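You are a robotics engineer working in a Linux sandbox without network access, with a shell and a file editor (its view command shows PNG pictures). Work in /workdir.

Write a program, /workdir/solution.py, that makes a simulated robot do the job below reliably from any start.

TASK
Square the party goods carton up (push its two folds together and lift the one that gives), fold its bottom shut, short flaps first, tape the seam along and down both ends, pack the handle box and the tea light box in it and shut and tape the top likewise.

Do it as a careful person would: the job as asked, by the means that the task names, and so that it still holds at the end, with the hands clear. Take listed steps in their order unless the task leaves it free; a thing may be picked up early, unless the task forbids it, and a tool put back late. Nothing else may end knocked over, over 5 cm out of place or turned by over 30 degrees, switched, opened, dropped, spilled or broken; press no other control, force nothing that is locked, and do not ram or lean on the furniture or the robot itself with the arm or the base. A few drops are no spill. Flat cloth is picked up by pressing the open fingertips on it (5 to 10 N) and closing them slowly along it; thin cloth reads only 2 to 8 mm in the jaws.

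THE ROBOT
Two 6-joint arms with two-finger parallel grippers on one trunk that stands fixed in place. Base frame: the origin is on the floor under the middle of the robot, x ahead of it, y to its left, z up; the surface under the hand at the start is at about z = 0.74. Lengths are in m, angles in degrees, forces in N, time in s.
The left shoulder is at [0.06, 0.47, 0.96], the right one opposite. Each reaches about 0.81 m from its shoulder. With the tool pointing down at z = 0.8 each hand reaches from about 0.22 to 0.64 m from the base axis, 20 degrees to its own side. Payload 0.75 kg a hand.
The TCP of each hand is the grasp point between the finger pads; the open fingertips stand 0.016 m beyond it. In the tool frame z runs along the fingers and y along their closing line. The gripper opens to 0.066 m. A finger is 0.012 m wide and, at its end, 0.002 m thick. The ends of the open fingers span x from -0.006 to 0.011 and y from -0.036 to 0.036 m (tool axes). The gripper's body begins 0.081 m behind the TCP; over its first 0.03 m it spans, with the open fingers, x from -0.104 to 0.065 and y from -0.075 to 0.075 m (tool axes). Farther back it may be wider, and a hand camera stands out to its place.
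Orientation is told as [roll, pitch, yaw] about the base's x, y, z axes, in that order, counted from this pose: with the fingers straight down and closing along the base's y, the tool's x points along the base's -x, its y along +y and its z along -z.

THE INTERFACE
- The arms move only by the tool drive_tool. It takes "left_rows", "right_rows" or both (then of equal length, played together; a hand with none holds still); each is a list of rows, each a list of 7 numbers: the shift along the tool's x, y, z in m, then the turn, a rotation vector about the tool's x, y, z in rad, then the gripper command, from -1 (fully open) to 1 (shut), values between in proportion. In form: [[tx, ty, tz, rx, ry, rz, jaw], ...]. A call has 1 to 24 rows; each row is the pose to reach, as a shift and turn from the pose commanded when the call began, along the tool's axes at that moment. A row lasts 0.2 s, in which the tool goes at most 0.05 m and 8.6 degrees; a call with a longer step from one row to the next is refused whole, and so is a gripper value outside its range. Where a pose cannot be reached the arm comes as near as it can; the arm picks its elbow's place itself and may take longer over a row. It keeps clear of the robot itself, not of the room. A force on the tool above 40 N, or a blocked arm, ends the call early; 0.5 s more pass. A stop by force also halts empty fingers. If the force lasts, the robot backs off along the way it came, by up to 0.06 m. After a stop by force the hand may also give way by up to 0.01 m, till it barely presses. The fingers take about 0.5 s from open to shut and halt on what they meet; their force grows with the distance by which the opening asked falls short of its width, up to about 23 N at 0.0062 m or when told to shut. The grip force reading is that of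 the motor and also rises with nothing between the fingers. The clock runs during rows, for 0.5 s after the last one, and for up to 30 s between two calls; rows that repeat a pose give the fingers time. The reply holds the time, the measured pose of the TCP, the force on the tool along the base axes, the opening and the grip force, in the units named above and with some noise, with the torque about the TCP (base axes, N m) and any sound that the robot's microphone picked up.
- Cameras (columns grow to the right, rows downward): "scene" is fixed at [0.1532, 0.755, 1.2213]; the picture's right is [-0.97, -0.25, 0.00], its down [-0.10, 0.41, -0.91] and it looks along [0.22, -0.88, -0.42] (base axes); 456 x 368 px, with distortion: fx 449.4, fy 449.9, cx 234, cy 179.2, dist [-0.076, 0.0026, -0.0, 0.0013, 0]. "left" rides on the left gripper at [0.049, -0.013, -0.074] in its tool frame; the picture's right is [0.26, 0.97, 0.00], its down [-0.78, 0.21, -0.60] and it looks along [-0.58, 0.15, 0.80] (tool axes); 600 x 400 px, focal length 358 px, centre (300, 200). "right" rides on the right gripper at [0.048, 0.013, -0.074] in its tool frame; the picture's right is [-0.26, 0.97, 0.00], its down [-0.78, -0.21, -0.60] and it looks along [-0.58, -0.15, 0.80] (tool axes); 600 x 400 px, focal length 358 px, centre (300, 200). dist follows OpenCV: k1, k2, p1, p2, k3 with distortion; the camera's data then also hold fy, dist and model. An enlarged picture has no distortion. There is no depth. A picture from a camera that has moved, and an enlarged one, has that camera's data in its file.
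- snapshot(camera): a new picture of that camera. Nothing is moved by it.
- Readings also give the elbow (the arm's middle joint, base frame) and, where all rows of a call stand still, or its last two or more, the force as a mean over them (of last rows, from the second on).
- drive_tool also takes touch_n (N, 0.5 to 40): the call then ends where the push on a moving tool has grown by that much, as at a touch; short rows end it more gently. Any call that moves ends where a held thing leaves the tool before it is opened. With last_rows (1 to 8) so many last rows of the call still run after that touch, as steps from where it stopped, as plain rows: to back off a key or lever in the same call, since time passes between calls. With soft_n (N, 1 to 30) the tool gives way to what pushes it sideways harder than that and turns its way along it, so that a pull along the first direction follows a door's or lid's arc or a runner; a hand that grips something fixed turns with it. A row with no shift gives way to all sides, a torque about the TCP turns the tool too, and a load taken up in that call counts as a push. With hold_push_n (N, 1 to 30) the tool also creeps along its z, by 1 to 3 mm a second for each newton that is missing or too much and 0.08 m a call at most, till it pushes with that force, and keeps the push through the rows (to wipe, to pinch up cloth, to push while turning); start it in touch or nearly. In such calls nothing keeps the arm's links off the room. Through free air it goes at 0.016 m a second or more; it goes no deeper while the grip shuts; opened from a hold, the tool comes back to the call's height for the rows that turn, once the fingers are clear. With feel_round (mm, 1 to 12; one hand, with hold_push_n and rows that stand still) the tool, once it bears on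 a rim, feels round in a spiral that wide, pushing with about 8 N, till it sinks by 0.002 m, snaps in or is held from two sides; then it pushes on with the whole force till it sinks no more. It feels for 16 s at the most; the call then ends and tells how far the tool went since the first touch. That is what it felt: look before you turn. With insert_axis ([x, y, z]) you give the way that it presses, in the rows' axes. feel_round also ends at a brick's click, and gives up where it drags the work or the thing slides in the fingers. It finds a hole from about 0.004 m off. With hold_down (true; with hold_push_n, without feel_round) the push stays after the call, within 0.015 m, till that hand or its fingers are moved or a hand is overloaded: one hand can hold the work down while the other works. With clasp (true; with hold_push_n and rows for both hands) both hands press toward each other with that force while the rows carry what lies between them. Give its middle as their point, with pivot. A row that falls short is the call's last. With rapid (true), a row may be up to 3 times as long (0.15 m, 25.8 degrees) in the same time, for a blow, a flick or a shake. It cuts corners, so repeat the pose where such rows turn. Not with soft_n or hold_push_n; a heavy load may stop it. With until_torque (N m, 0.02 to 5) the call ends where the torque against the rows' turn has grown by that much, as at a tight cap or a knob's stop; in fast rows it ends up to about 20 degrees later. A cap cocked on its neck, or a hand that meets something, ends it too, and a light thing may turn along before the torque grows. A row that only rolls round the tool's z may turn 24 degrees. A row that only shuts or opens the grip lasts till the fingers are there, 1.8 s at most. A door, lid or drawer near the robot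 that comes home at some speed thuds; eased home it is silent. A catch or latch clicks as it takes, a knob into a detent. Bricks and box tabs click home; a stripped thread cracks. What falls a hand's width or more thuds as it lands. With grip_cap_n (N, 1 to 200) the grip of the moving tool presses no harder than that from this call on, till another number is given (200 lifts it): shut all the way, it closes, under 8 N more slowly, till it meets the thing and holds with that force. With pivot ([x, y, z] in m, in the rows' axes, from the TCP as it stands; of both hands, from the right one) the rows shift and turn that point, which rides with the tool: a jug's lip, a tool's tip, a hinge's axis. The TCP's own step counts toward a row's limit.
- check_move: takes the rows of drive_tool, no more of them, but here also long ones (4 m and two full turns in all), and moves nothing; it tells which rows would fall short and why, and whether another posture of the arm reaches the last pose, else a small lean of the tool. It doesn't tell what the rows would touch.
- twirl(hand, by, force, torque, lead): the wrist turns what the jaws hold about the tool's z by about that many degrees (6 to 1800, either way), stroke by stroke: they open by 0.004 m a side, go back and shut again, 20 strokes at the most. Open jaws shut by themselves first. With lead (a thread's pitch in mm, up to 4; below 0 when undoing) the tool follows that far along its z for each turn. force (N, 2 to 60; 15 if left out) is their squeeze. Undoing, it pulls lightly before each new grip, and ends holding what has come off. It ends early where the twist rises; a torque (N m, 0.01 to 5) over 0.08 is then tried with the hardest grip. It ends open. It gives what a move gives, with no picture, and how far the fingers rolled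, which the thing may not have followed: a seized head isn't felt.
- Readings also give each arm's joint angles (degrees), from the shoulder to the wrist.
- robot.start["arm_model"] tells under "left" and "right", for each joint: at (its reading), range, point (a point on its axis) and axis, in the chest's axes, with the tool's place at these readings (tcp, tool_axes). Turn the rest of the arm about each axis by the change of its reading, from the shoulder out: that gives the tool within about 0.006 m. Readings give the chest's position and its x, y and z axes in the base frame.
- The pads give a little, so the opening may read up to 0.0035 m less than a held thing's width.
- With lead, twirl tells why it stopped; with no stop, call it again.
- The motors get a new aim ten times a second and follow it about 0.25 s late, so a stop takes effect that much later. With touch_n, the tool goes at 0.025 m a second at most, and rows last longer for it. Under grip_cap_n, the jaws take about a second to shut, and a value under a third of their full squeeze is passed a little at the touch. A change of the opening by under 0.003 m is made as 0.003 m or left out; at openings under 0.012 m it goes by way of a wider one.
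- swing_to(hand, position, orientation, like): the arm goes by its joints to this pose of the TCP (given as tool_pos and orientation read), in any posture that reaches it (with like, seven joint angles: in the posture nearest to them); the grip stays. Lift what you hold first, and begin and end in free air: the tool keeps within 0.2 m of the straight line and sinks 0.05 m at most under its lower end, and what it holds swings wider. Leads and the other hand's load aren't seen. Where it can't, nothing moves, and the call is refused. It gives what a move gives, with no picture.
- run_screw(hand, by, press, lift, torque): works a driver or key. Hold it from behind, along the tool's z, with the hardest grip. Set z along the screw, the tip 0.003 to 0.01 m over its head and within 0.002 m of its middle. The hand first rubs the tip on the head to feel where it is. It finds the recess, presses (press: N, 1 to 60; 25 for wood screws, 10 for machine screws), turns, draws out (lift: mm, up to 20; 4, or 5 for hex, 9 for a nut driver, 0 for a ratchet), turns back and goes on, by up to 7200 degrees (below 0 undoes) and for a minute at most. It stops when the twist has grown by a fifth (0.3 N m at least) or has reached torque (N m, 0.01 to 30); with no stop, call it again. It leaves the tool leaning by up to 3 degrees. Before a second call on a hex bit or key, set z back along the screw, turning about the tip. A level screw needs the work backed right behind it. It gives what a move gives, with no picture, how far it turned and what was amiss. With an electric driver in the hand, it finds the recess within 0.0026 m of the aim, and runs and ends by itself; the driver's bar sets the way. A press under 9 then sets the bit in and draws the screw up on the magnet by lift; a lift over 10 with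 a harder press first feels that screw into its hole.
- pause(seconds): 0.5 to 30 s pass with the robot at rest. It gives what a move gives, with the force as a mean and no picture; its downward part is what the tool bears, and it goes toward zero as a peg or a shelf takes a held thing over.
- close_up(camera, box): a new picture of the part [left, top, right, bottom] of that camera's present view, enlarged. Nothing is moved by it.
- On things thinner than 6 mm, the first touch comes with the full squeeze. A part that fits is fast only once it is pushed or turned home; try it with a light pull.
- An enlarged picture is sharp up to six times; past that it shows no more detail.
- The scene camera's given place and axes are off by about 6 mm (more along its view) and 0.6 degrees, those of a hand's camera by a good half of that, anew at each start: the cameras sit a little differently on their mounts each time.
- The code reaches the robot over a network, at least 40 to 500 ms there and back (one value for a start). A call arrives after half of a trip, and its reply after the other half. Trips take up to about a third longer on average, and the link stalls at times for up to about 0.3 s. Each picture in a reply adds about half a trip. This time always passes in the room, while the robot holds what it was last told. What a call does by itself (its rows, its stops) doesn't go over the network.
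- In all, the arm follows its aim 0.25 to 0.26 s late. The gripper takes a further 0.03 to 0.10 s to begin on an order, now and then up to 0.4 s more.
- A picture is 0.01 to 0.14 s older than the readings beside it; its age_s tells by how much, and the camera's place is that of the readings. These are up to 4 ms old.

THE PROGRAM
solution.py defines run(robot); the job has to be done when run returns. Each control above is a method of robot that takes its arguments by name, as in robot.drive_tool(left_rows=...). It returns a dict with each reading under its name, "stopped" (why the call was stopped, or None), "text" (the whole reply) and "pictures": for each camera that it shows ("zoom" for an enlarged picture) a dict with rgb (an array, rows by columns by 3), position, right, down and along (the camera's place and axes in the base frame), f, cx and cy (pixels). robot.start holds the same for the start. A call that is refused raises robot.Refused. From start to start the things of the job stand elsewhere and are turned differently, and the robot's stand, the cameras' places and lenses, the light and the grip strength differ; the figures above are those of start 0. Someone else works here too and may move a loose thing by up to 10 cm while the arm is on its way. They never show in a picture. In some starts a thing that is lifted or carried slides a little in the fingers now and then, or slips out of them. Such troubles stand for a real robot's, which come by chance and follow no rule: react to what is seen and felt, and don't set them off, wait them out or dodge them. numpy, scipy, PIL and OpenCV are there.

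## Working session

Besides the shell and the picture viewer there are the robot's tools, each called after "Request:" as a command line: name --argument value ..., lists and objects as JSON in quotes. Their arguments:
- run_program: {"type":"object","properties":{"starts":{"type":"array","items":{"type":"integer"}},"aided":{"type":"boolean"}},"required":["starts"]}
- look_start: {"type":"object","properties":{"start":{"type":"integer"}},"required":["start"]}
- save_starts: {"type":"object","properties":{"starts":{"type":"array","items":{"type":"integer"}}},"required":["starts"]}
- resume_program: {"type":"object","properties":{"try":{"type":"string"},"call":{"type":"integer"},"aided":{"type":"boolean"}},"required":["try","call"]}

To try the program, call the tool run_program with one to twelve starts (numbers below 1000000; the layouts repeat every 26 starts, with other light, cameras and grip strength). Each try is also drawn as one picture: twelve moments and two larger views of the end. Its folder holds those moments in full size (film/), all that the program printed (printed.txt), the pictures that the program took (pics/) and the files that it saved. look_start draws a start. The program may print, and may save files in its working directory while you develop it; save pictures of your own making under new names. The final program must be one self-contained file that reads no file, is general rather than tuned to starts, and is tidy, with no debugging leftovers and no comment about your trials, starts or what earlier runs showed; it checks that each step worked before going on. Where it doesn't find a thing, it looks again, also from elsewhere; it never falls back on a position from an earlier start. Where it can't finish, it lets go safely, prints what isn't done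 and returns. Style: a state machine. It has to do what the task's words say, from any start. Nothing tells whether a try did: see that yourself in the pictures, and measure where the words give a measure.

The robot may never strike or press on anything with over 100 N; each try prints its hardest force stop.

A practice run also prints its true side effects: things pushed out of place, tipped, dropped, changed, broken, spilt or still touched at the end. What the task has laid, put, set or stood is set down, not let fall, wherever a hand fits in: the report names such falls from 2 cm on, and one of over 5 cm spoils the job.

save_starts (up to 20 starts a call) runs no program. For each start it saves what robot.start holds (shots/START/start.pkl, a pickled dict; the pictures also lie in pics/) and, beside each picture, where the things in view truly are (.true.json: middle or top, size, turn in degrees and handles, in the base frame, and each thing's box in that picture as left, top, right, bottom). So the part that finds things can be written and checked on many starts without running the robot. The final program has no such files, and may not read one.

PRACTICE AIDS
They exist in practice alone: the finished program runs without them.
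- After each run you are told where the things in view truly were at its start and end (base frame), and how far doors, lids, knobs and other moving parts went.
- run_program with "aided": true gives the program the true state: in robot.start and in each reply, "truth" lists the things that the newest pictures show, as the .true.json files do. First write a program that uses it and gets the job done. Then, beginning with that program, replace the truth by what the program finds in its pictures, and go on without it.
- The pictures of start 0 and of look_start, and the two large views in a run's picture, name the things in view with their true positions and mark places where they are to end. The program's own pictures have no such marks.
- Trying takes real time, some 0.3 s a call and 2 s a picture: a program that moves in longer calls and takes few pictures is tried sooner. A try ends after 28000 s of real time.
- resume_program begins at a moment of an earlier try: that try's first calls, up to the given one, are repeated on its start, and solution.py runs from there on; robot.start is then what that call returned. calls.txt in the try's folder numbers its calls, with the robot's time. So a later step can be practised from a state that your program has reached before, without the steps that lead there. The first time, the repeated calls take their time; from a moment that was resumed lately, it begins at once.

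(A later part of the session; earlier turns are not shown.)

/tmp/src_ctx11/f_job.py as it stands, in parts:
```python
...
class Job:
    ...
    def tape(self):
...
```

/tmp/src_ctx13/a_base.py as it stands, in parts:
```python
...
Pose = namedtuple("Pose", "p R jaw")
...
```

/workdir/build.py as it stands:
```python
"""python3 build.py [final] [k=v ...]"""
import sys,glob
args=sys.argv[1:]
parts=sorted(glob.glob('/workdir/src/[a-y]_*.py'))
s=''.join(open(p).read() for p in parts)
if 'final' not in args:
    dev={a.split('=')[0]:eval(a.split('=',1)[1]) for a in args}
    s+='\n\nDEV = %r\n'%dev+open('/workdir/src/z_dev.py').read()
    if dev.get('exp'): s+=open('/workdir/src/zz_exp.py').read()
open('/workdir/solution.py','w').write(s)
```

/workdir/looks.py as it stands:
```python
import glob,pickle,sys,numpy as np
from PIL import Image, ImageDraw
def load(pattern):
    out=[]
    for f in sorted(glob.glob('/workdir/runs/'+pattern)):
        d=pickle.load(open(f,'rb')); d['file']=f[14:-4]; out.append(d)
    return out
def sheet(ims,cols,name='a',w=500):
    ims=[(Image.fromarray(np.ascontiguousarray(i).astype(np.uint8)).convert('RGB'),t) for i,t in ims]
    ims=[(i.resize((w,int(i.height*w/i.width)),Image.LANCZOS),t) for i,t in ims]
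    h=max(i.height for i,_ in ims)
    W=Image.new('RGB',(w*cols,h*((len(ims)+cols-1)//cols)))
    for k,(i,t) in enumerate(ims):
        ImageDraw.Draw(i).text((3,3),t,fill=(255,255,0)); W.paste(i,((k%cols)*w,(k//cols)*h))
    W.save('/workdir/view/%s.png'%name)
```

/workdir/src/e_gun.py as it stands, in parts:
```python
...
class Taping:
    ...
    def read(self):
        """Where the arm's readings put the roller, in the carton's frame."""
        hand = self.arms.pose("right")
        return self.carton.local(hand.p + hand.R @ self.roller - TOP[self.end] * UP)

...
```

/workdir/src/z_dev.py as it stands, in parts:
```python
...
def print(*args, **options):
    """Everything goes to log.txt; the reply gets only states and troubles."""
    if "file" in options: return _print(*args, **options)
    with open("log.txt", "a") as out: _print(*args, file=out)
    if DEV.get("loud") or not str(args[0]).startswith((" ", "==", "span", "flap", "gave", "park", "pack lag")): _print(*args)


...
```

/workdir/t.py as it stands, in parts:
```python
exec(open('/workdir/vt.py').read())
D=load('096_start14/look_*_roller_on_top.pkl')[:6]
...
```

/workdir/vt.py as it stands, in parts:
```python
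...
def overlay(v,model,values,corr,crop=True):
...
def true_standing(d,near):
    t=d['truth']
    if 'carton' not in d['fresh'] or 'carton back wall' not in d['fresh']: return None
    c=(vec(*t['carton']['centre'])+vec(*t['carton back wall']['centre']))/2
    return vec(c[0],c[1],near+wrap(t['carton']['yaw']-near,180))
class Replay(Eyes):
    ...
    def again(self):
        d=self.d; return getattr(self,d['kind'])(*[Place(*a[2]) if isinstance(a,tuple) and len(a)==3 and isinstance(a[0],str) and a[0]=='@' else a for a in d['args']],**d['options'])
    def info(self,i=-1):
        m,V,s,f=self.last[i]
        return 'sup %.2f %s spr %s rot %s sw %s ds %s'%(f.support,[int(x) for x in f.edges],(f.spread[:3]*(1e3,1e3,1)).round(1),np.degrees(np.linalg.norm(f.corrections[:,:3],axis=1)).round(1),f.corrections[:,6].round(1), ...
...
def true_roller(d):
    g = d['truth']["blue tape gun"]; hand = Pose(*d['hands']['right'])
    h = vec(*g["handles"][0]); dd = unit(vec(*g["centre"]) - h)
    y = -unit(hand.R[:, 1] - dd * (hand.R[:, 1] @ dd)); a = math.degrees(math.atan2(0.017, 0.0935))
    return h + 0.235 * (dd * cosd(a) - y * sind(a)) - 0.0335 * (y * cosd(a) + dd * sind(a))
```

```bash
cd /workdir && head -52 runs/118_start7/tape.txt | cut -c1-100; grep -n "roller\|gun" runs/118_start7/log.txt | head -24 | cut -c1-170
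```

```text
[191] (-166 12 11) side -2 read (-163 3 13) est (-163 3)  T-0.07 w22.0 
[192] (-156 -54 3) side -2 read (-154 1 -48) est (-154 1)  T-0.10 w22.0 
[193] (-102 -54 -5) side -15 read (-124 1 -51) est (-124 1)  T0.97 w23.1  rip
[194] (-102 -38 -3) side -16 read (-124 -0 -45) est (-124 -0)  T0.66 w23.1 
[195] (-99 -22 0) side -16 read (-125 -1 -29) est (-125 -1)  T0.66 w23.1  rip
[196] (-97 -9 3) side -15 read (-125 1 -12) est (-125 1)  T0.78 w23.1  rip
[197] (-95 2 6) side -16 read (-113 -7 5) est (-113 -7)  T0.37 w23.1  rip
[198] (-89 2 6) side -11 read (-104 -4 7) est (-104 -4)  T0.42 w23.1 
[199] (-83 2 6) side -8 read (-89 -7 8) est (-89 -7)  T-0.04 w22.0  rip
[200] (-75 2 6) side -2 read (-80 -2 8) est (-80 -2)  T-0.06 w21.8 
[201] (-67 2 6) side -0 read (-71 -1 8) est (-71 -1)  T-0.11 w21.8 
[202] (-110 14 12) side -2 read (-103 2 13) est (-103 2)  T-0.33 w21.8 
[203] (-96 4 16) side -5 read (-103 -3 11) est (-103 -3)  T0.02 w21.8  rip
[204] (-80 -10 17) side -5 read (-92 -7 9) est (-92 -7)  T0.37 w22.0 
[205] (-80 -17 17) side 1 read (-88 -7 7) est (-88 -7)  T0.42 w22.2 
[206] (-80 -23 17) side 6 read (-88 -3 3) est (-88 -3)  T0.45 w22.9 
[207] (-80 -28 17) side 9 read (-90 -1 2) est (-90 -1)  T0.70 w23.1 
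[208] (-63 -31 18) side 10 read (-87 5 1) est (-87 5)  T1.10 w23.3 
[209] (-46 -29 19) side 6 read (-67 2 -0) est (-67 2)  T0.98 w23.8 
[213] (-28 -31 22) side 5 read (-49 1 -3) est (-62 13)  T0.99 w24.2 
[215] (-28 -30 22) side -7 read (-45 -9 -5) est (-66 15)  T0.89 w24.9 
[217] (-28 -30 22) side -19 read (-42 -20 -8) est (-70 16)  T0.79 w25.3 
[219] (-28 -32 22) side -31 read (-39 -31 -12) est (-73 14)  T0.58 w25.5 
[221] (-28 -35 22) side -42 read (-38 -42 -17) est (-73 3)  T0.48 w26.0 
[223] (-10 -44 27) side -45 read (-22 -45 -31) est (-62 0)  T0.45 w26.4 
[225] (8 -53 32) side -45 read (-2 -46 -38) est (-44 -1)  T0.39 w26.4 
[227] (8 -53 32) side -44 read (-2 -46 -38) est (-32 -1)  T0.44 w26.4 
[229] (8 -53 32) side -43 read (-2 -46 -38) est (-32 -1)  T0.47 w26.4 
[231] (26 -57 37) side -42 read (17 -44 -40) est (-12 1)  T0.15 w26.6 
[233] (26 -57 37) side -43 read (17 -44 -40) est (-9 1)  T0.24 w26.4 
[235] (26 -57 37) side -44 read (17 -44 -40) est (-8 1)  T0.22 w26.4 
[237] (26 -57 37) side -45 read (17 -44 -41) est (-9 1)  T0.36 w26.4 
[239] (26 -57 37) side -46 read (17 -44 -42) est (-9 1)  T0.43 w26.4 
[241] (44 -61 42) side -46 read (37 -47 -44) est (13 -2)  T0.17 w26.4  snap
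[243] (44 -61 42) side -44 read (37 -46 -45) est (16 -1)  T0.22 w26.4 
[245] (44 -61 42) side -44 read (37 -46 -45) est (19 -1)  T0.33 w26.4 
[247] (44 -61 42) side -43 read (36 -45 -45) est (15 -0)  T0.33 w26.4 
[249] (44 -61 42) side -43 read (36 -45 -45) est (13 -0)  T0.33 w26.4 
[251] (62 -65 47) side -43 read (53 -43 -48) est (30 2)  T0.25 w26.4 
[253] (62 -65 47) side -45 read (52 -43 -49) est (35 2)  T0.37 w26.4 
[255] (62 -65 47) side -46 read (52 -43 -49) est (36 2)  T0.44 w26.4 
[257] (62 -65 47) side -47 read (53 -44 -49) est (36 1)  T0.45 w26.4 
[259] (62 -65 47) side -48 read (53 -45 -49) est (38 0)  T0.45 w26.4 
[264] (80 -69 51) side -48 read (70 -45 -53) est (55 0)  T0.35 w26.4 
[265] (80 -69 51) side -48 read (70 -45 -53) est (55 0)  T0.41 w26.4 
[266] (80 -69 51) side -48 read (70 -45 -53) est (55 0)  T0.39 w26.4 
[267] (80 -69 51) side -49 read (70 -45 -53) est (55 0)  T0.39 w26.4 
[268] (80 -69 51) side -49 read (70 -45 -53) est (55 0)  T0.46 w26.4 
[269] (98 -73 56) side -49 read (85 -45 -55) est (71 -0)  T0.33 w26.4 
[270] (98 -73 56) side -49 read (85 -45 -55) est (71 0)  T0.31 w26.4 
[271] (98 -73 56) side -49 read (85 -45 -55) est (71 0)  T0.35 w26.4 
[272] (98 -73 56) side -49 read (86 -45 -55) est (71 -0)  T0.36 w26.4 
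2:   [3] gun (475 -528 -3.2)err(-0 5 -0.2) sup 0.87
42:== [160] bottom take_gun t=273
43:   [163] gun (471 -514 -3.2) sup 0.92
44:   [170] gun_below (483 -541 -3.9)err(8 -8 -0.9) sup 0.95
45:   [173] gun_below (482 -539 -4.0)err(7 -5 -1.0) sup 0.94
48:   [187] roller (355 -153 167.8)err(-5 0 -1.2) at (-156 52 977) hand (145 32 180) err (-13 4 1) sup 0.89 0.93
50:   [190] roller (354 -155 167.8)err(-6 -1 -1.2) at (-164 -3 961) hand (143 32 180) err (-15 3 -1) sup 0.90 0.91
53:   [212] roller_on_top (-79 31) sup 0.58
55:   [214] roller_on_top (-70 39) true (-70 25) sup 0.59
57:   [216] roller_on_top (-73 39) true (-68 22) sup 0.54
59:   [218] roller_on_top (-76 39) true (-71 19) sup 0.58
61:   [220] roller_on_top (-74 39) true (-69 17) sup 0.56
63:   [222] roller_on_top (-78 41) true (-71 17) sup 0.60
65:   [224] roller_on_top (-65 58) true (-58 34) sup 0.54
67:   [226] roller_on_top (-33 61) true (-34 43) sup 0.54
69:   [228] roller_on_top (-32 61) true (-33 44) sup 0.55
71:   [230] roller_on_top (-31 61) true (-33 45) sup 0.54
73:   [232] roller_on_top (-9 63) true (-12 50) sup 0.60
75:   [234] roller_on_top (-8 64) true (-11 49) sup 0.61
77:   [236] roller_on_top (-9 64) true (-11 49) sup 0.56
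79:   [238] roller_on_top (-9 63) true (-12 48) sup 0.54
81:   [240] roller_on_top (-7 64) true (-13 48) sup 0.51
83:   [242] roller_on_top (16 63) true (11 45) sup 0.58
85:   [244] roller_on_top (19 63) true (11 47) sup 0.61
```

```bash
cd /workdir && ls runs/118_start7/at_* | tr '\n' ' ' | sed 's#runs/118_start7/##g'; python3 build.py "resume=('118_start7',181)" "until='tape_seam'" "roller='scene'"; for s in 13 21 22 1 2; do echo "## $s"; grep "roller" runs/118_start$s/log.txt | grep -v "^tape\|!!" | head -14 | cut -c1-140; done
```

```text
at_000_survey.pkl at_003_make_room.pkl at_026_make_room.pkl at_030_place_blank.pkl at_034_square_up.pkl at_057_stand_up.pkl at_071_check_standing.pkl at_075_break_short_flaps.pkl at_094_break_short_flaps.pkl at_098_crease_short_flaps.pkl at_108_check_short_flaps.pkl at_112_turn_for_taping.pkl at_123_turn_for_taping.pkl at_142_turn_for_taping.pkl at_146_fold_long_flaps.pkl at_160_take_gun.pkl at_183_tape_far_end.pkl at_209_tape_seam.pkl at_278_tape_near_end.pkl at_352_recover.pkl at_355_hold_seam.pkl at_365_tape_far_end.pkl at_393_tape_seam.pkl at_425_tape_near_end.pkl at_498_recover.pkl at_501_hold_seam.pkl at_511_tape_far_end.pkl at_536_tape_seam.pkl at_566_tape_near_end.pkl at_657_recover.pkl at_660_hold_seam.pkl at_670_tape_far_end.pkl at_697_tape_seam.pkl at_705_recover.pkl at_707_take_gun.pkl at_716_recover.pkl ## 13
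   [208] roller (373 -130 164.9)err(2 -1 -2.1) at (-174 -73 983) hand (29 21 233) err (-3 -4 -8) sup 0.75 0.80
   [211] roller (373 -130 164.8)err(3 -2 -2.2) at (-148 -9 979) hand (22 28 223) err (6 -6 -0) sup 0.62 0.85
   [214] roller (373 -130 164.0) at (-159 1 972) hand (26 30 221) sup 0.59 0.80
   [248] roller_on_top (-68 1) true (-68 -4) sup 0.78
   [250] roller_on_top (-50 -1) true (-53 -6) sup 0.76
   [252] roller_on_top (-25 -6) sup 0.76
   [254] roller_on_top (1 -6) sup 0.63
   [256] roller_on_top (18 -4) sup 0.76
   [258] roller_on_top (39 -3) sup 0.79
## 21
   [243] roller (357 -167 170.1)err(-2 -8 0.1) at (-176 48 982) hand (140 18 183) err (-12 -0 1) sup 0.85 0.79
   [246] roller UNSEEN sup 0.80 0.19
   [249] roller (357 -169 170.2)err(-2 -10 0.2) at (-172 2 972) hand (144 21 186) err (-10 -1 -9) sup 0.80 0.77
   [252] roller (357 -169 170.1)err(-2 -10 0.1) at (-155 -1 981) hand (138 26 181) err (-5 -4 -4) sup 0.82 0.65
   [283] roller_on_top UNSEEN sup 0.17
   [285] roller_on_top UNSEEN sup 0.17
   [287] roller_on_top UNSEEN sup 0.21
   [289] roller_on_top UNSEEN sup 0.20
   [291] roller_on_top UNSEEN sup 0.22
   [293] roller_on_top UNSEEN sup 0.16
   [295] roller_on_top UNSEEN sup 0.13
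   [297] roller_on_top UNSEEN sup 0.14
   [299] roller_on_top UNSEEN sup 0.15
   [301] roller_on_top UNSEEN sup 0.14
## 22
   [238] roller (377 -177 169.7) at (-146 68 985) hand (154 15 173) sup 0.50 0.83
   [241] roller (388 -179 169.7) at (-140 -6 975) hand (146 24 172) sup 0.46 0.72
   [244] roller (401 -182 169.1) at (-144 1 967) hand (148 25 170) sup 0.41 0.76
   [355] roller_on_top (-39 30) true (-128 4) sup 0.36
   [357] roller_on_top UNSEEN sup 0.04
   [359] roller_on_top UNSEEN sup 0.03
   [361] roller_on_top UNSEEN sup 0.16
   [363] roller_on_top UNSEEN sup 0.11
   [365] roller_on_top UNSEEN sup 0.07
   [382] roller UNSEEN sup 0.74
   [385] roller UNSEEN sup 0.79
   [388] roller UNSEEN sup 0.82
   [391] roller UNSEEN sup 0.80
   [394] roller UNSEEN sup 0.83
## 1
   [218] roller (377 -119 164.2)err(1 5 -0.8) at (-182 68 998) hand (148 7 168) err (-23 8 3) sup 0.84 0.78
   [221] roller UNSEEN sup 0.63 0.32
   [224] roller (377 -117 164.2)err(1 6 -0.8) at (-181 26 966) hand (157 15 175) err (-17 10 -11) sup 0.71 0.90
   [227] roller (379 -119 164.3)err(3 5 -0.7) at (-158 -5 989) hand (147 15 169) err (-11 5 -2) sup 0.84 0.70
   [244] roller_on_top UNSEEN sup 0.03
   [246] roller_on_top UNSEEN sup 0.07
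   [248] roller_on_top UNSEEN sup 0.08
   [250] roller_on_top UNSEEN sup 0.05
   [252] roller_on_top UNSEEN sup 0.04
   [254] roller_on_top UNSEEN sup 0.06
   [256] roller_on_top UNSEEN sup 0.04
   [258] roller_on_top UNSEEN sup 0.08
   [260] roller_on_top UNSEEN sup 0.14
   [262] roller_on_top UNSEEN sup 0.14
## 2
   [229] roller (373 -109 163.6)err(-5 -7 0.6) at (-169 83 991) hand (170 20 158) err (-17 10 3) sup 0.86 0.84
   [232] roller UNSEEN sup 0.80 0.43
   [235] roller (373 -110 163.4) at (-169 42 987) hand (169 23 157) sup 0.88 0.82
   [238] roller (372 -110 163.5) at (-158 -1 959) hand (165 31 155) sup 0.83 0.57
   [257] roller_on_top (-64 11) true (-69 -3) sup 0.78
   [259] roller_on_top (-61 17) true (-62 4) sup 0.71
   [261] roller_on_top (-65 16) true (-61 5) sup 0.60
   [263] roller_on_top (-61 7) true (-64 -7) sup 0.67
   [265] roller_on_top (-62 2) true (-61 -12) sup 0.72
   [267] roller_on_top (-51 -4) true (-49 -18) sup 0.61
   [269] roller_on_top (-29 -4) sup 0.64
   [271] roller_on_top (-7 -1) sup 0.67
   [273] roller_on_top (14 -2) sup 0.73
   [275] roller_on_top (35 -1) sup 0.72
```

```bash
cd /workdir && cat > /tmp/p.py <<'E'
import sys; sys.path.insert(0,'/workdir')
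exec(open('/workdir/vt.py').read())
import io,contextlib
ims=[]
for a in sys.argv[1:]:
    run,call=a.split('@')
    for d in load('%s*/look_%03d_*.pkl'%(run,int(call))):
        r=Replay(d)
        try:
            with contextlib.redirect_stdout(io.StringIO()): out=r.again()
        except Exception as e: out=repr(e)
        print(d['file'],[r.info(i) for i in range(len(r.last))],out)
        for i,(m,V,s,f) in enumerate(r.last):
            if i==len(r.last)-1 or i==0:
                ims+=[(overlay(v,m,f.values,c,crop=False),d['file']) for v,c in list(zip(V,f.corrections))[:1 if len(r.last)>1 else 3]]
sheet(ims,3,w=600)
E
python3 /tmp/p.py 118_start21@283 118_start22@355 118_start22@357 118_start1@244 118_start21@246 118_start1@221 118_start2@232 | cut -c1-330
```

```text
118_start21/look_283_roller_on_top ['sup 0.17 [37] spr [7.4 6.6 1.7] rot [4.1] sw [0.1] ds [15. 22. -1.]'] Unseen('the seam is not seen')
118_start22/look_355_roller_on_top ['sup 0.36 [92] spr [6.7 8.1 1.5] rot [3.8] sw [-0.4] ds [-38.   1.   3.]'] [-0.039  0.03 ]
118_start22/look_357_roller_on_top ['sup 0.04 [10] spr [10.3  9.6  1.8] rot [3.] sw [0.2] ds [-1.  9. -1.]'] [-0.025  0.03 ]
118_start1/look_244_roller_on_top ['sup 0.03 [5] spr [9.3 8.9 1.8] rot [6.6] sw [0.3] ds [-8. 14.  1.]'] [-0.055 -0.   ]
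118_start21/look_246_roller ['sup 0.80 [30, 215] spr [6.6 4.5 0.6] rot [4.5 0.2] sw [-0.1  1.2] ds [ 7. -5. -0.]', 'sup 0.19 [15] spr [3.8 3.8 0. ] rot [0.] sw [0.2] ds [-1.  2.  0.]'] (Place(x=np.float64(0.36418053017388025), y=np.float64(-0.17203667966139538), yaw=np.float64(170.03757637200457)), array([ 0.49 , -0.196,  0.96 ]
118_start1/look_221_roller ['sup 0.63 [10, 181] spr [6.6 5.6 0.7] rot [1.8 0.2] sw [0.  0.2] ds [-4. -3. -0.]', 'sup 0.32 [15] spr [3.8 3.2 0. ] rot [0.] sw [-0.] ds [1. 3. 0.]'] (Place(x=np.float64(0.3730695661975395), y=np.float64(-0.1220572350764879), yaw=np.float64(164.18551327899553)), array([ 0.527, -0.135,  0.957]))
118_start2/look_232_roller ['sup 0.80 [48, 189] spr [5.7 4.6 0.7] rot [3.4 0.2] sw [0.1 0.5] ds [-2. -0. -0.]', 'sup 0.43 [46] spr [3.5 3.3 0. ] rot [0.] sw [-0.] ds [-1. -0.  0.]'] (Place(x=np.float64(0.3709059508043078), y=np.float64(-0.10949314047909249), yaw=np.float64(163.4549554383444)), array([ 0.516, -0.15 ,  0.959]))
```

View /workdir/view/a.png

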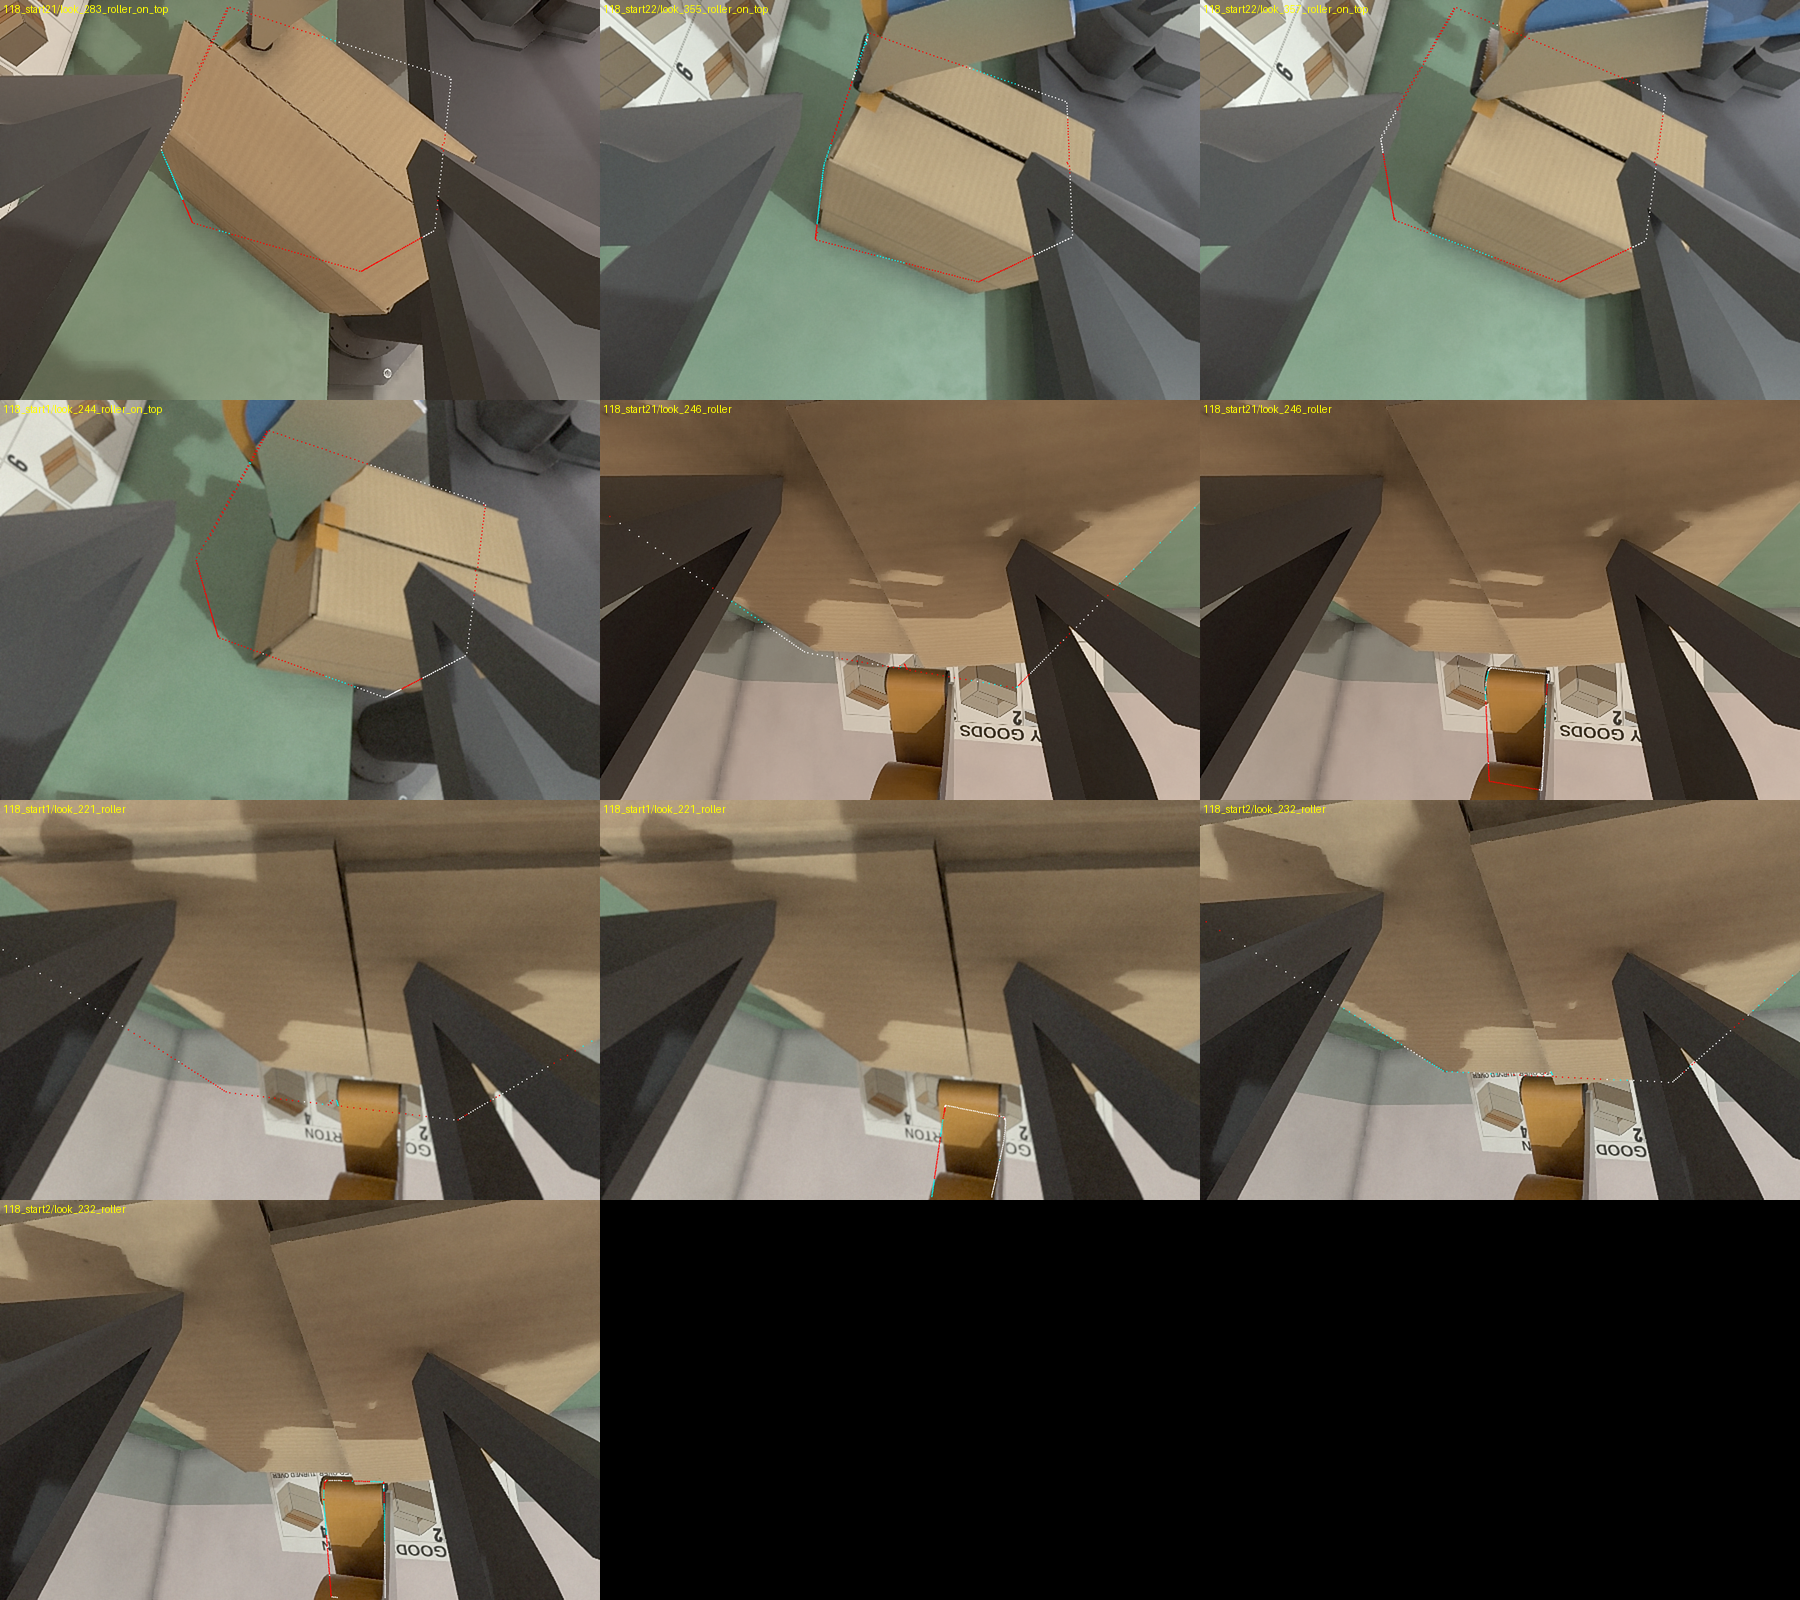

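```bash
cd /workdir && for s in 1 21; do echo "## $s"; head -$([ $s = 1 ] && echo 22 || echo 32) runs/118_start$s/tape.txt | cut -c1-100; done; echo "## 22"; head -24 runs/118_start22/tape.txt | cut -c1-100;  grep -n "hold_seam" runs/118_start{1,21,22}/trace.txt | head -15 | cut -c1-130
```

```text
## 1
[228] (-166 20 11) side -6 read (-164 -1 17) est (-164 -1)  T-0.03 w21.6 
[229] (-156 -54 3) side -6 read (-156 -2 -51) est (-156 -2)  T-0.24 w21.6 
[230] (-102 -54 -5) side -17 read (-129 0 -56) est (-129 0)  T0.98 w22.3  rip
[231] (-103 -38 -3) side -17 read (-126 -2 -50) est (-126 -2)  T0.73 w22.3 
[232] (-101 -22 0) side -16 read (-126 -2 -35) est (-126 -2)  T0.48 w22.3 
[233] (-95 -9 3) side -14 read (-123 2 -21) est (-123 2)  T0.48 w22.3  rip
[234] (-90 2 6) side -16 read (-121 2 -9) est (-121 2)  T0.58 w22.3  rip
[235] (-112 14 12) side -4 read (-121 3 4) est (-121 3)  T-0.02 w22.3 
[236] (-98 4 16) side -7 read (-123 6 1) est (-123 6)  T0.49 w22.3  rip
[237] (-82 -10 17) side -7 read (-118 11 -11) est (-118 11)  T0.80 w22.5 
[238] (-82 -12 17) side -15 read (-116 7 -9) est (-116 7)  T0.80 w22.7 
[239] (-82 -13 17) side -21 read (-115 0 -10) est (-115 0)  T0.79 w22.7 
[240] (-65 -15 18) side -21 read (-113 -1 -10) est (-113 -1)  T1.11 w23.1 
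[241] (-48 -13 19) side -21 read (-105 3 -5) est (-105 3)  T1.41 w23.3 
[245] (-30 -9 22) side -23 read (-49 -13 -13) est (-67 -13)  T0.37 w21.6 
[247] (-30 -16 22) side -12 read (-48 -6 -16) est (-66 -6)  T0.47 w21.6 
[249] (-12 -25 27) side -8 read (-43 2 -16) est (-61 2)  T0.76 w21.8 
[251] (6 -30 32) side -9 read (-40 2 -10) est (-58 2)  T1.25 w22.7 
[253] (24 -30 36) side -10 read (-34 1 5) est (-52 1)  T1.71 w23.1 
[255] (42 -26 41) side -11 read (-21 -1 20) est (-39 -1)  T2.12 w24.6 
[257] (60 -22 46) side -10 read (0 -6 32) est (-18 -6)  T2.27 w27.7 
[259] (78 -18 51) side -5 read (68 -4 -2) est (50 -4)  T0.43 w22.1 
## 21
[253] (-166 20 11) side -3 read (-162 0 17) est (-162 0)  T0.01 w21.8 
[254] (-156 -54 3) side -3 read (-156 -1 -52) est (-156 -1)  T-0.26 w21.8 
[255] (-102 -54 -5) side -16 read (-120 -0 -56) est (-120 -0)  T0.81 w22.6 
[256] (-100 -38 -3) side -15 read (-117 -1 -52) est (-117 -1)  T0.42 w22.6 
[257] (-95 -38 -3) side -15 read (-114 -0 -49) est (-114 -0)  T0.49 w22.8 
[258] (-90 -22 0) side -14 read (-110 -1 -33) est (-110 -1)  T0.43 w22.8 
[259] (-84 -22 0) side -14 read (-107 0 -30) est (-107 0)  T0.58 w22.8  rip
[260] (-80 -9 3) side -14 read (-104 1 -18) est (-104 1)  T0.58 w22.8 
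[261] (-76 2 6) side -15 read (-102 1 -7) est (-102 1)  T0.53 w23.0  rip
[262] (-166 -7 11) side -3 read (-160 4 -11) est (-160 17)  T-0.26 w21.8  snap
[263] (-156 -54 3) side -3 read (-153 3 -57) est (-153 16)  T-0.03 w21.8 
[264] (-102 -54 -5) side -31 read (-121 -17 -56) est (-121 -4)  T0.80 w22.3 
[265] (-100 -38 -3) side -28 read (-118 -17 -51) est (-118 -4)  T0.56 w22.3 
[266] (-96 -22 0) side -25 read (-115 -14 -33) est (-115 -1)  T0.37 w22.4 
[267] (-90 -22 0) side -24 read (-110 -12 -33) est (-110 1)  T0.45 w22.8 
[268] (-84 -22 0) side -25 read (-109 -11 -32) est (-109 2)  T0.59 w22.8  rip
[269] (-81 -9 3) side -27 read (-105 -12 -18) est (-105 1)  T0.65 w22.8 
[270] (-78 2 6) side -28 read (-103 -13 -6) est (-103 0)  T0.54 w22.8 
[271] (-95 14 12) side -18 read (-103 -12 5) est (-103 -12)  T-0.02 w22.8 
[272] (-81 4 16) side -6 read (-102 8 2) est (-102 8)  T0.51 w22.8  rip
[273] (-65 -11 18) side -6 read (-97 9 -5) est (-97 9)  T1.10 w23.1 
[274] (-65 -9 18) side -13 read (-95 9 -4) est (-95 9)  T1.07 w23.1 
[275] (-65 -7 18) side -20 read (-93 1 -4) est (-93 1)  T0.97 w23.5 
[276] (-48 -6 19) side -21 read (-87 -1 -1) est (-87 -1)  T1.22 w24.1 
[277] (-31 -5 22) side -20 read (-65 -7 4) est (-65 -7)  T0.98 w26.2 
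[278] (-31 -4 22) side -14 read (-39 -13 -0) est (-39 -13)  T0.23 w23.8 
[279] (-31 -12 22) side -3 read (-38 -7 -0) est (-38 -7)  T0.39 w23.8 
[280] (-31 -18 22) side 2 read (-39 -4 -1) est (-39 -4)  T0.53 w23.8 
[284] (-13 -26 26) side 6 read (-32 3 -4) est (-50 3)  T0.91 w24.0 
[286] (5 -30 31) side 4 read (-13 0 -9) est (-31 0)  T0.91 w24.5 
[288] (23 -34 36) side 4 read (27 5 -34) est (9 5)  T-0.45 w22.4  snap
[290] (23 -42 36) side -0 read (27 3 -42) est (9 3)  T-0.40 w22.4 
## 22
[245] (-166 18 11) side -4 read (-167 1 12) est (-167 1)  T-0.03 w21.8 
[246] (-156 -54 3) side -4 read (-157 -0 -52) est (-157 -0)  T-0.26 w21.8 
[247] (-102 -54 -5) side -17 read (-107 -9 -56) est (-107 -9)  T0.12 w21.8 
[248] (-94 -54 -5) side -10 read (-96 -4 -69) est (-96 -4)  T-0.21 w21.8 
[249] (-86 -54 -5) side -7 read (-96 2 -68) est (-96 2)  T0.12 w21.8 
[250] (-78 -54 -5) side -8 read (-93 4 -68) est (-93 4)  T0.21 w21.8 
[251] (-70 -54 -5) side -12 read (-90 3 -67) est (-90 3)  T0.30 w21.8 
[252] (-66 -38 -3) side -14 read (-89 -0 -52) est (-89 -0)  T0.47 w21.9 
[253] (-66 -22 0) side -14 read (-88 1 -35) est (-88 1)  T0.40 w21.9 
[254] (-66 -22 0) side -15 read (-88 0 -35) est (-88 0)  T0.35 w21.9 
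[255] (-66 -22 0) side -15 read (-88 0 -34) est (-88 0)  T0.42 w21.9 
[256] (-66 -22 0) side -15 read (-88 0 -34) est (-88 0)  T0.42 w21.9 
[257] (-66 -22 0) side -16 read (-88 -0 -34) est (-88 -0)  T0.44 w21.9 
[258] (-66 -9 3) side -15 read (-88 -2 -22) est (-88 -2)  T0.31 w21.9 
[259] (-66 -9 3) side -14 read (-88 -2 -22) est (-88 -2)  T0.57 w21.9 
[260] (-66 2 6) side -13 read (-88 2 -9) est (-88 2)  T0.36 w21.9 
[261] (-66 2 6) side -15 read (-88 2 -9) est (-88 2)  T0.45 w21.9 
[262] (-166 -9 11) side -4 read (-164 3 -14) est (-164 16)  T-0.26 w21.8 
[263] (-156 -54 3) side -4 read (-157 4 -58) est (-157 17)  T0.04 w21.8 
[264] (-102 -54 -5) side -34 read (-107 -27 -57) est (-107 -14)  T0.10 w21.8 
[265] (-94 -54 -5) side -22 read (-97 -16 -71) est (-97 -3)  T-0.18 w21.8 
[266] (-86 -54 -5) side -20 read (-94 -11 -70) est (-94 2)  T0.04 w21.8 
[267] (-78 -54 -5) side -21 read (-93 -10 -68) est (-93 3)  T0.18 w21.8 
[268] (-70 -54 -5) side -24 read (-91 -10 -68) est (-91 3)  T0.29 w21.8 
runs/118_start1/trace.txt:144:[190] hold_seam:1175 l (311 -53 1037) d(2 -3 -12) F(2 -6 -2) w66   
runs/118_start1/trace.txt:145:[191] hold_seam:1176 l (308 -59 1011) d(1 1 2) F(2 -4 3) w66   
runs/118_start1/trace.txt:146:[192] hold_seam:1178 l (300 -94 963) d(4 4 5) F(-4 12 1) w66   
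runs/118_start1/trace.txt:147:[193] hold_seam:1180 l (300 -96 945) d(6 -2 22) F(-0 7 11) w66   
runs/118_start1/trace.txt:319:[388] hold_seam:1903 r (331 -357 1191) d(-5 0 -4) F(-4 -1 -10) w19   
runs/118_start1/trace.txt:322:[393] hold_seam:1175 l (232 -20 1055) d(0 2 5) F(1 -1 3) w66   
runs/118_start1/trace.txt:323:[394] hold_seam:1176 l (233 -31 1015) d(1 1 6) F(-0 -0 3) w66   
runs/118_start1/trace.txt:324:[395] hold_seam:1178 l (235 -69 958) d(3 3 1) F(-1 10 -1) w66   
runs/118_start1/trace.txt:325:[396] hold_seam:1180 l (226 -73 945) d(-5 -5 18) F(-2 -0 11) w66   
runs/118_start21/trace.txt:162:[214] hold_seam:1175 l (298 -82 1050) d(-0 0 1) F(0 -1 0) w66   
runs/118_start21/trace.txt:163:[215] hold_seam:1176 l (297 -93 1016) d(1 -1 7) F(1 -2 4) w66   
runs/118_start21/trace.txt:164:[216] hold_seam:1178 l (290 -130 966) d(1 2 9) F(-3 14 2) w66   
runs/118_start21/trace.txt:165:[217] hold_seam:1180 l (288 -134 956) d(2 -6 34) F(-3 10 15) w66   
runs/118_start21/trace.txt:238:[321] hold_seam:1903 r (333 -360 1189) d(-4 -3 -6) F(-5 -0 -11) w22   
runs/118_start21/trace.txt:241:[326] hold_seam:1175 l (319 -6 1054) d(-1 2 5) F(0 -1 5) w66   
```

```bash
cd /workdir && python3 build.py "resume=('118_start7',183)" "until='tape_seam'" "roller='scene'"
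```

```text
(no output)
```

Request:
resume_program --try "118_start7" --call 183 --aided true

```text
start 7: the program ran to its end; ended at 354 s after 47 calls; force stops 0; side effects: parcel back bottom is still touched; tape gun is still touched; picture: runs/119_start7/film.png
truly, at the start (base frame, m): party goods carton middle [0.387, -0.025, 0.742], turned -90.0 degrees; handle box middle [0.359, 0.245, 0.759], turned -70.0 degrees; party goods carton inside top [0.332, -0.025, 0.828], turned -90.0 degrees; tea light box middle [0.573, 0.256, 0.758], turned 177.0 degrees; party goods carton left bottom flap middle [0.287, 0.011, 0.749], turned to 0.0 degrees (shut 90.0, open 0.0); party goods carton front bottom flap middle [0.283, -0.025, 0.742], turned to 0.0 degrees (shut 90.0, open 0.0); party goods carton back bottom flap middle [0.282, -0.194, 0.752], turned to 0.0 degrees (shut 90.0, open 0.0); party goods carton left wall middle [0.387, 0.01, 0.749], turned to 2.0 degrees (shut 90.0, open 0.0); party goods carton back wall middle [0.386, -0.195, 0.752], turned to 178.0 degrees (shut 90.0, open 0.0); party goods carton left top flap middle [0.487, 0.009, 0.749], turned to 0.0 degrees (shut 90.0, open 0.0); party goods carton front top flap middle [0.491, -0.026, 0.742], turned to 0.0 degrees (shut 90.0, open 0.0); party goods carton back top flap middle [0.49, -0.196, 0.752], turned to 0.0 degrees (shut 90.0, open 0.0)
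truly, at the end (base frame, m): handle box middle [0.369, 0.281, 0.759], turned 4.0 degrees; party goods carton inside top [0.357, -0.153, 0.941], turned -11.0 degrees; tea light box middle [0.573, 0.256, 0.758], turned 177.0 degrees; party goods carton left bottom flap middle [0.282, -0.14, 0.943], turned to 90.2 degrees (shut 90.0, open 0.0); party goods carton back bottom flap middle [0.372, -0.112, 0.947], turned to 90.3 degrees (shut 90.0, open 0.0); party goods carton left wall middle [0.24, -0.129, 0.886], turned to 87.7 degrees (shut 90.0, open 0.0); party goods carton front bottom flap middle [0.348, -0.196, 0.946], turned to 90.3 degrees (shut 90.0, open 0.0); blue tape gun middle [0.396, -0.178, 1.104], turned -6.0 degrees; party goods carton back wall middle [0.38, -0.069, 0.886], turned to 92.3 degrees (shut 90.0, open 0.0); party goods carton left top flap middle [0.24, -0.129, 0.786], turned to 0.0 degrees (shut 90.0, open 0.0); party goods carton back top flap middle [0.381, -0.065, 0.782], turned to -5.3 degrees (shut 90.0, open 0.0)
truly, parts that move: party goods carton left bottom flap turns from 90 (shut) to 0 (open) degrees: 0 at the start, -2.2 to 160.4 on the way, 90.2 at the end; party goods carton front bottom flap turns from 90 (shut) to 0 (open) degrees: 0 at the start, -3 to 90.3 on the way, 90.3 at the end; party goods carton back bottom flap turns from 90 (shut) to 0 (open) degrees: 0 at the start, -5.8 to 90.3 on the way, 90.3 at the end; party goods carton left wall turns from 90 (shut) to 0 (open) degrees: 2 at the start, 2 to 129.4 on the way, 87.7 at the end; party goods carton back wall turns from 90 (shut) to 0 (open) degrees: 178 at the start, 50.6 to 178 on the way, 92.3 at the end; party goods carton left top flap turns from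 90 (shut) to 0 (open) degrees: 0 at the start, 0 to 0 on the way, 0 at the end; party goods carton front top flap turns from 90 (shut) to 0 (open) degrees: 0 at the start, -2.4 to 8.5 on the way, 7 at the end; party goods carton back top flap turns from 90 (shut) to 0 (open) degrees: 0 at the start, -7 to 4.3 on the way, -5.3 at the end
END bottom tape_seam ['tape the bottom', 'pack the handle box', 'pack the tea light box', 'fold the top shut', 'tape the top', 'put the tape gun back']
```

```bash
cd /workdir && cut -c1-150 runs/119_start7/tape.txt; grep roller runs/119_start7/log.txt
```

```text
[194] (-166 13 11) side -2 read (-162 1 14) est (-162 1) true(-153 -7 15) lean 7 C(355 -155 167.9) F(7 5 -10) T-0.02 w22.0 
[197] (-156 -54 3) side -2 read (-154 -0 -48) est (-154 -0) true(-146 -10 -44) lean -0 C(355 -155 167.9) F(-0 1 -0) T-0.23 w22.0 
[200] (-102 -54 -5) side -15 read (-124 1 -50) est (-124 1) true(-140 -8 -47) lean 1 C(355 -155 167.9) F(4 5 -8) T1.11 w23.1  rip
[203] (-104 -38 -3) side -16 read (-124 -1 -42) est (-124 -1) true(-142 -9 -38) lean 2 C(355 -155 167.9) F(-2 2 -9) T0.77 w23.1 
[206] (-103 -22 0) side -15 read (-124 -0 -29) est (-124 -0) true(-139 -9 -26) lean 4 C(355 -155 167.9) F(-14 -8 0) T0.63 w23.1  rip
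[209] (-99 -9 3) side -15 read (-125 0 -14) est (-125 0) true(-140 -8 -10) lean 8 C(355 -155 167.9) F(-14 -9 2) T0.67 w23.1  rip
[212] (-97 2 6) side -15 read (-118 -3 3) est (-118 -3) true(-136 -10 7) lean 12 C(355 -155 167.9) F(-12 -6 5) T0.54 w23.1  rip
[215] (-110 14 12) side -2 read (-112 2 13) est (-112 2) true(-110 -6 13) lean 10 C(355 -155 167.9) F(-7 -6 3) T-0.16 w21.8 
[218] (-96 4 16) side -4 read (-106 -3 13) est (-106 -3) true(-104 -7 11) lean 16 C(355 -155 167.9) F(-5 -5 6) T0.12 w21.8 
[221] (-80 -10 17) side -4 read (-92 -7 9) est (-92 -7) true(-101 -6 11) lean 21 C(355 -155 167.9) F(-4 -4 10) T0.41 w22.2  rip
[224] (-80 -16 17) side 2 read (-88 -6 8) est (-88 -6) true(-101 -6 11) lean 22 C(355 -155 167.9) F(-2 -4 11) T0.47 w22.7 
[227] (-63 -22 18) side 7 read (-81 1 5) est (-81 1) true(-98 -0 11) lean 26 C(355 -155 167.9) F(-3 -4 10) T0.79 w23.1 
[230] (-46 -24 19) side 6 read (-68 5 3) est (-68 5) true(-88 5 11) lean 28 C(355 -155 167.9) F(-4 -3 10) T0.97 w23.5 
   [188] roller (354 -154 167.9) at (-157 53 977) hand (145 32 180) sup 0.90 0.95
   [191] roller (355 -155 167.9) at (-161 -4 963) hand (142 31 180) sup 0.88 0.92
```

```bash
cd /workdir && python3 - <<'E'
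exec(open('vt.py').read())
ims=[]
for c in (212,214,220,226):
    d=load('118_start7/look_%d_*.pkl'%c)[0]; ims.append((d['pictures']['left']['rgb'][:260,100:500],d['file']))
    t=d['truth']; h=Pose(*d['hands']['right'])
    print(c,true_standing(d,168), ((true_roller(d)-h.p)@h.R*1e3).round() if 'blue tape gun' in d['fresh'] else None)
sheet(ims,2,w=700)
E
```

```text
212 None [155.   7. 173.]
214 [  0.361  -0.15  169.   ] [158.   2. 172.]
220 [  0.362  -0.148 169.   ] [174. -10. 155.]
226 [  0.362  -0.148 169.   ] [201. -27. 122.]
```

View /workdir/view/a.png

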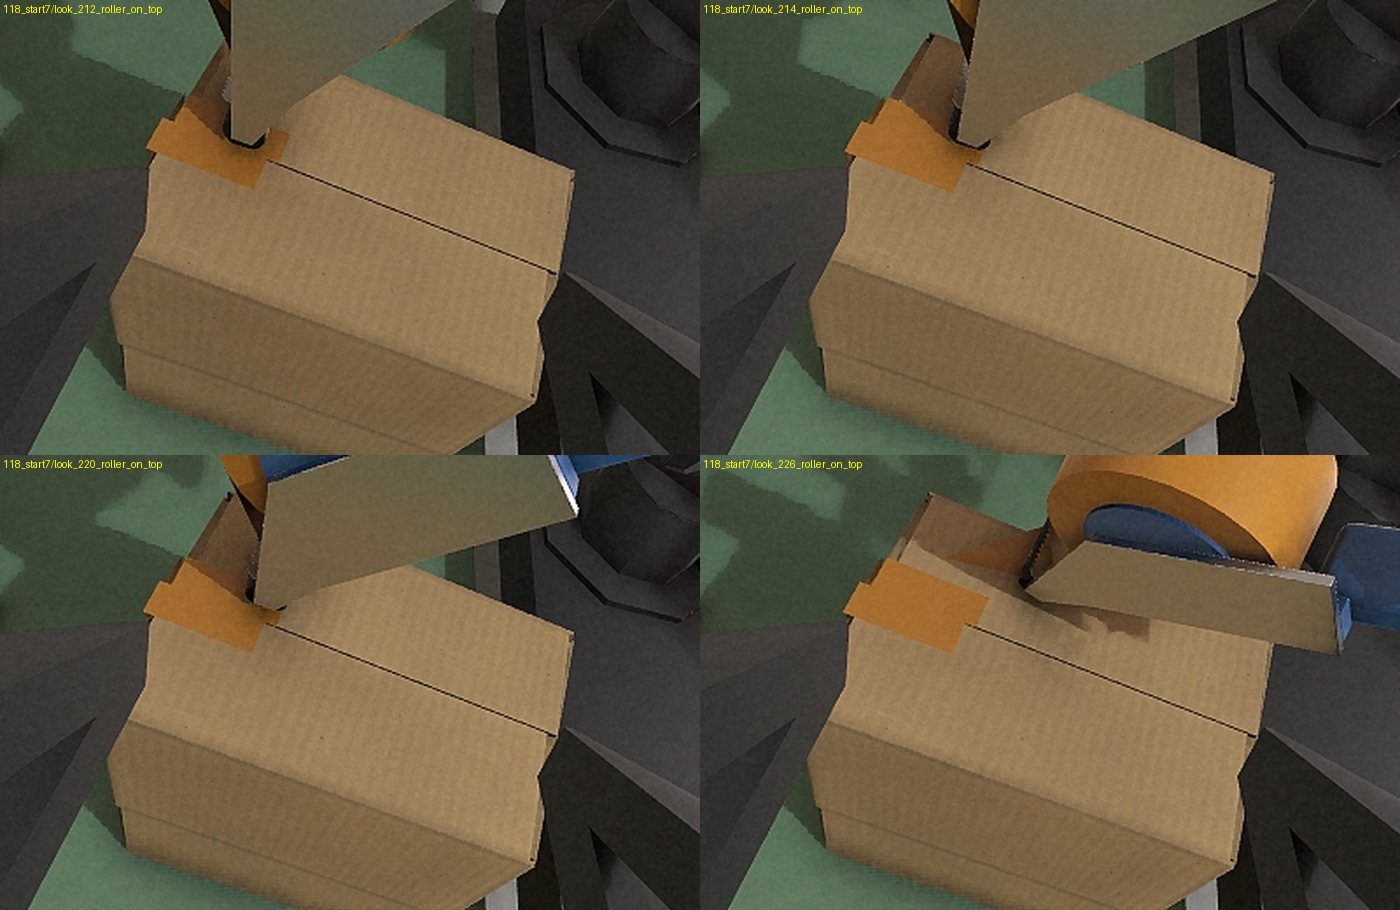

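```bash
cd /workdir && cat > /tmp/m.py <<'E'
import re,glob
rows=[]
for run in sorted(glob.glob('/workdir/runs/*')):
    try: log=open(run+'/log.txt').read(); tape=open(run+'/tape.txt').read()
    except: continue
    looks={int(m[1]):m for m in re.finditer(r'\[(\d+)\] roller_on_top \((-?\d+) (-?\d+)\)(?: true \((-?\d+) (-?\d+)\))? sup (\S+)',log)}
    last=None
    for l in tape.splitlines():
        m=re.match(r'\[(\d+)\] \((-?\d+) (-?\d+) (-?\d+)\).*read \((-?\d+) (-?\d+) (-?\d+)\).*T(-?[\d.]+)',l)
        if not m: continue
        c=int(m[1]); k=looks.get(c+1)
        if k:
            adv=int(k[2])-last if last is not None else None; last=int(k[2])
            rows.append((run[14:],c,int(m[4]),int(k[2]),int(k[3]),k[5] and int(k[5]),int(m[6]),adv,float(m[8]),'rip' in l,int(m[7])-int(m[3])))
        else: last=None
import collections
print(len(rows))
cur=None
for r in rows:
    if r[0]!=cur: print('\n'+r[0],end=': '); cur=r[0]
    print('%d/%s/%d%s'%(r[4],r[5] if r[5] is not None else '',r[6],'R' if r[9] else '-' if r[7] is None or r[7]<15 else 'X'),end=' ')
E
python3 /tmp/m.py | cut -c1-330
```

```text
116

104_start14: -4//0R -3/-5/3R -6/-8/4R -5/-7/8R -6/-8/11R -3/-5/16R 
109_start19: -2/-15/-17R -2/-14/-15R -3/-16/-14R -4/-15/-11R -2/-13/-8R -4/-14/-7R 
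113_start0: 1//-1- -3/-9/-3R -5/-11/-3R -3/-12/-1R 1/-8/3R 5/-8/3R 
113_start14: 1/-4/-7- -5/-9/-10R -5/-8/-7R -3/-9/-2R -4/-6/0R -2/-5/5R 5//-1R 0/-7/-4R -3/-10/-4R -5/-11/-3R -6//0R -5//6R 
113_start19: -1/-12/-14R -3/-15/-15R -3/-15/-12R -3/-14/-9R -4/-14/-8R -3/-13/-4R -3/-13/-1- -6/-14/-1R -4//3R -7//5R -4/-10/10R -1//15R 
118_start1: 15/-2/5- 12/-6/-1- 4/-14/-10- -6/-25/-18R -4/-24/-16R -4/-23/-14- -5/-22/-12R 
118_start13: -1/-6/1R -6//-1R -6//4R -4//7R -3//10R 
118_start2: 17/4/2- 16/5/-6- 7/-7/-19- 2/-12/-24- -4/-18/-30R -4//-26R -1//-22R -2//-21R -1//-20R 3/-2/-1R 3/-4/-3R 0//-6R -3//-6R -2//-5R -1//-3R 
118_start7: 39/25/1- 39/22/-9- 39/19/-20- 39/17/-31- 41/17/-42- 58/34/-45- 61/43/-46X 61/44/-46- 61/45/-46- 63/50/-44X 64/49/-44- 64/49/-44- 63/48/-44- 64/48/-44- 63/45/-47X 63/47/-46- 64/47/-46- 65/48/-45- 65/48/-45- 65/48/-43X 66/49/-43- 64/50/-43- 66/49/-44- 64/48/-45- 15/3/1R 15/-3/-8- 14/-4/-20- 15//-30- 16//-43- 18/-7/-46-
```

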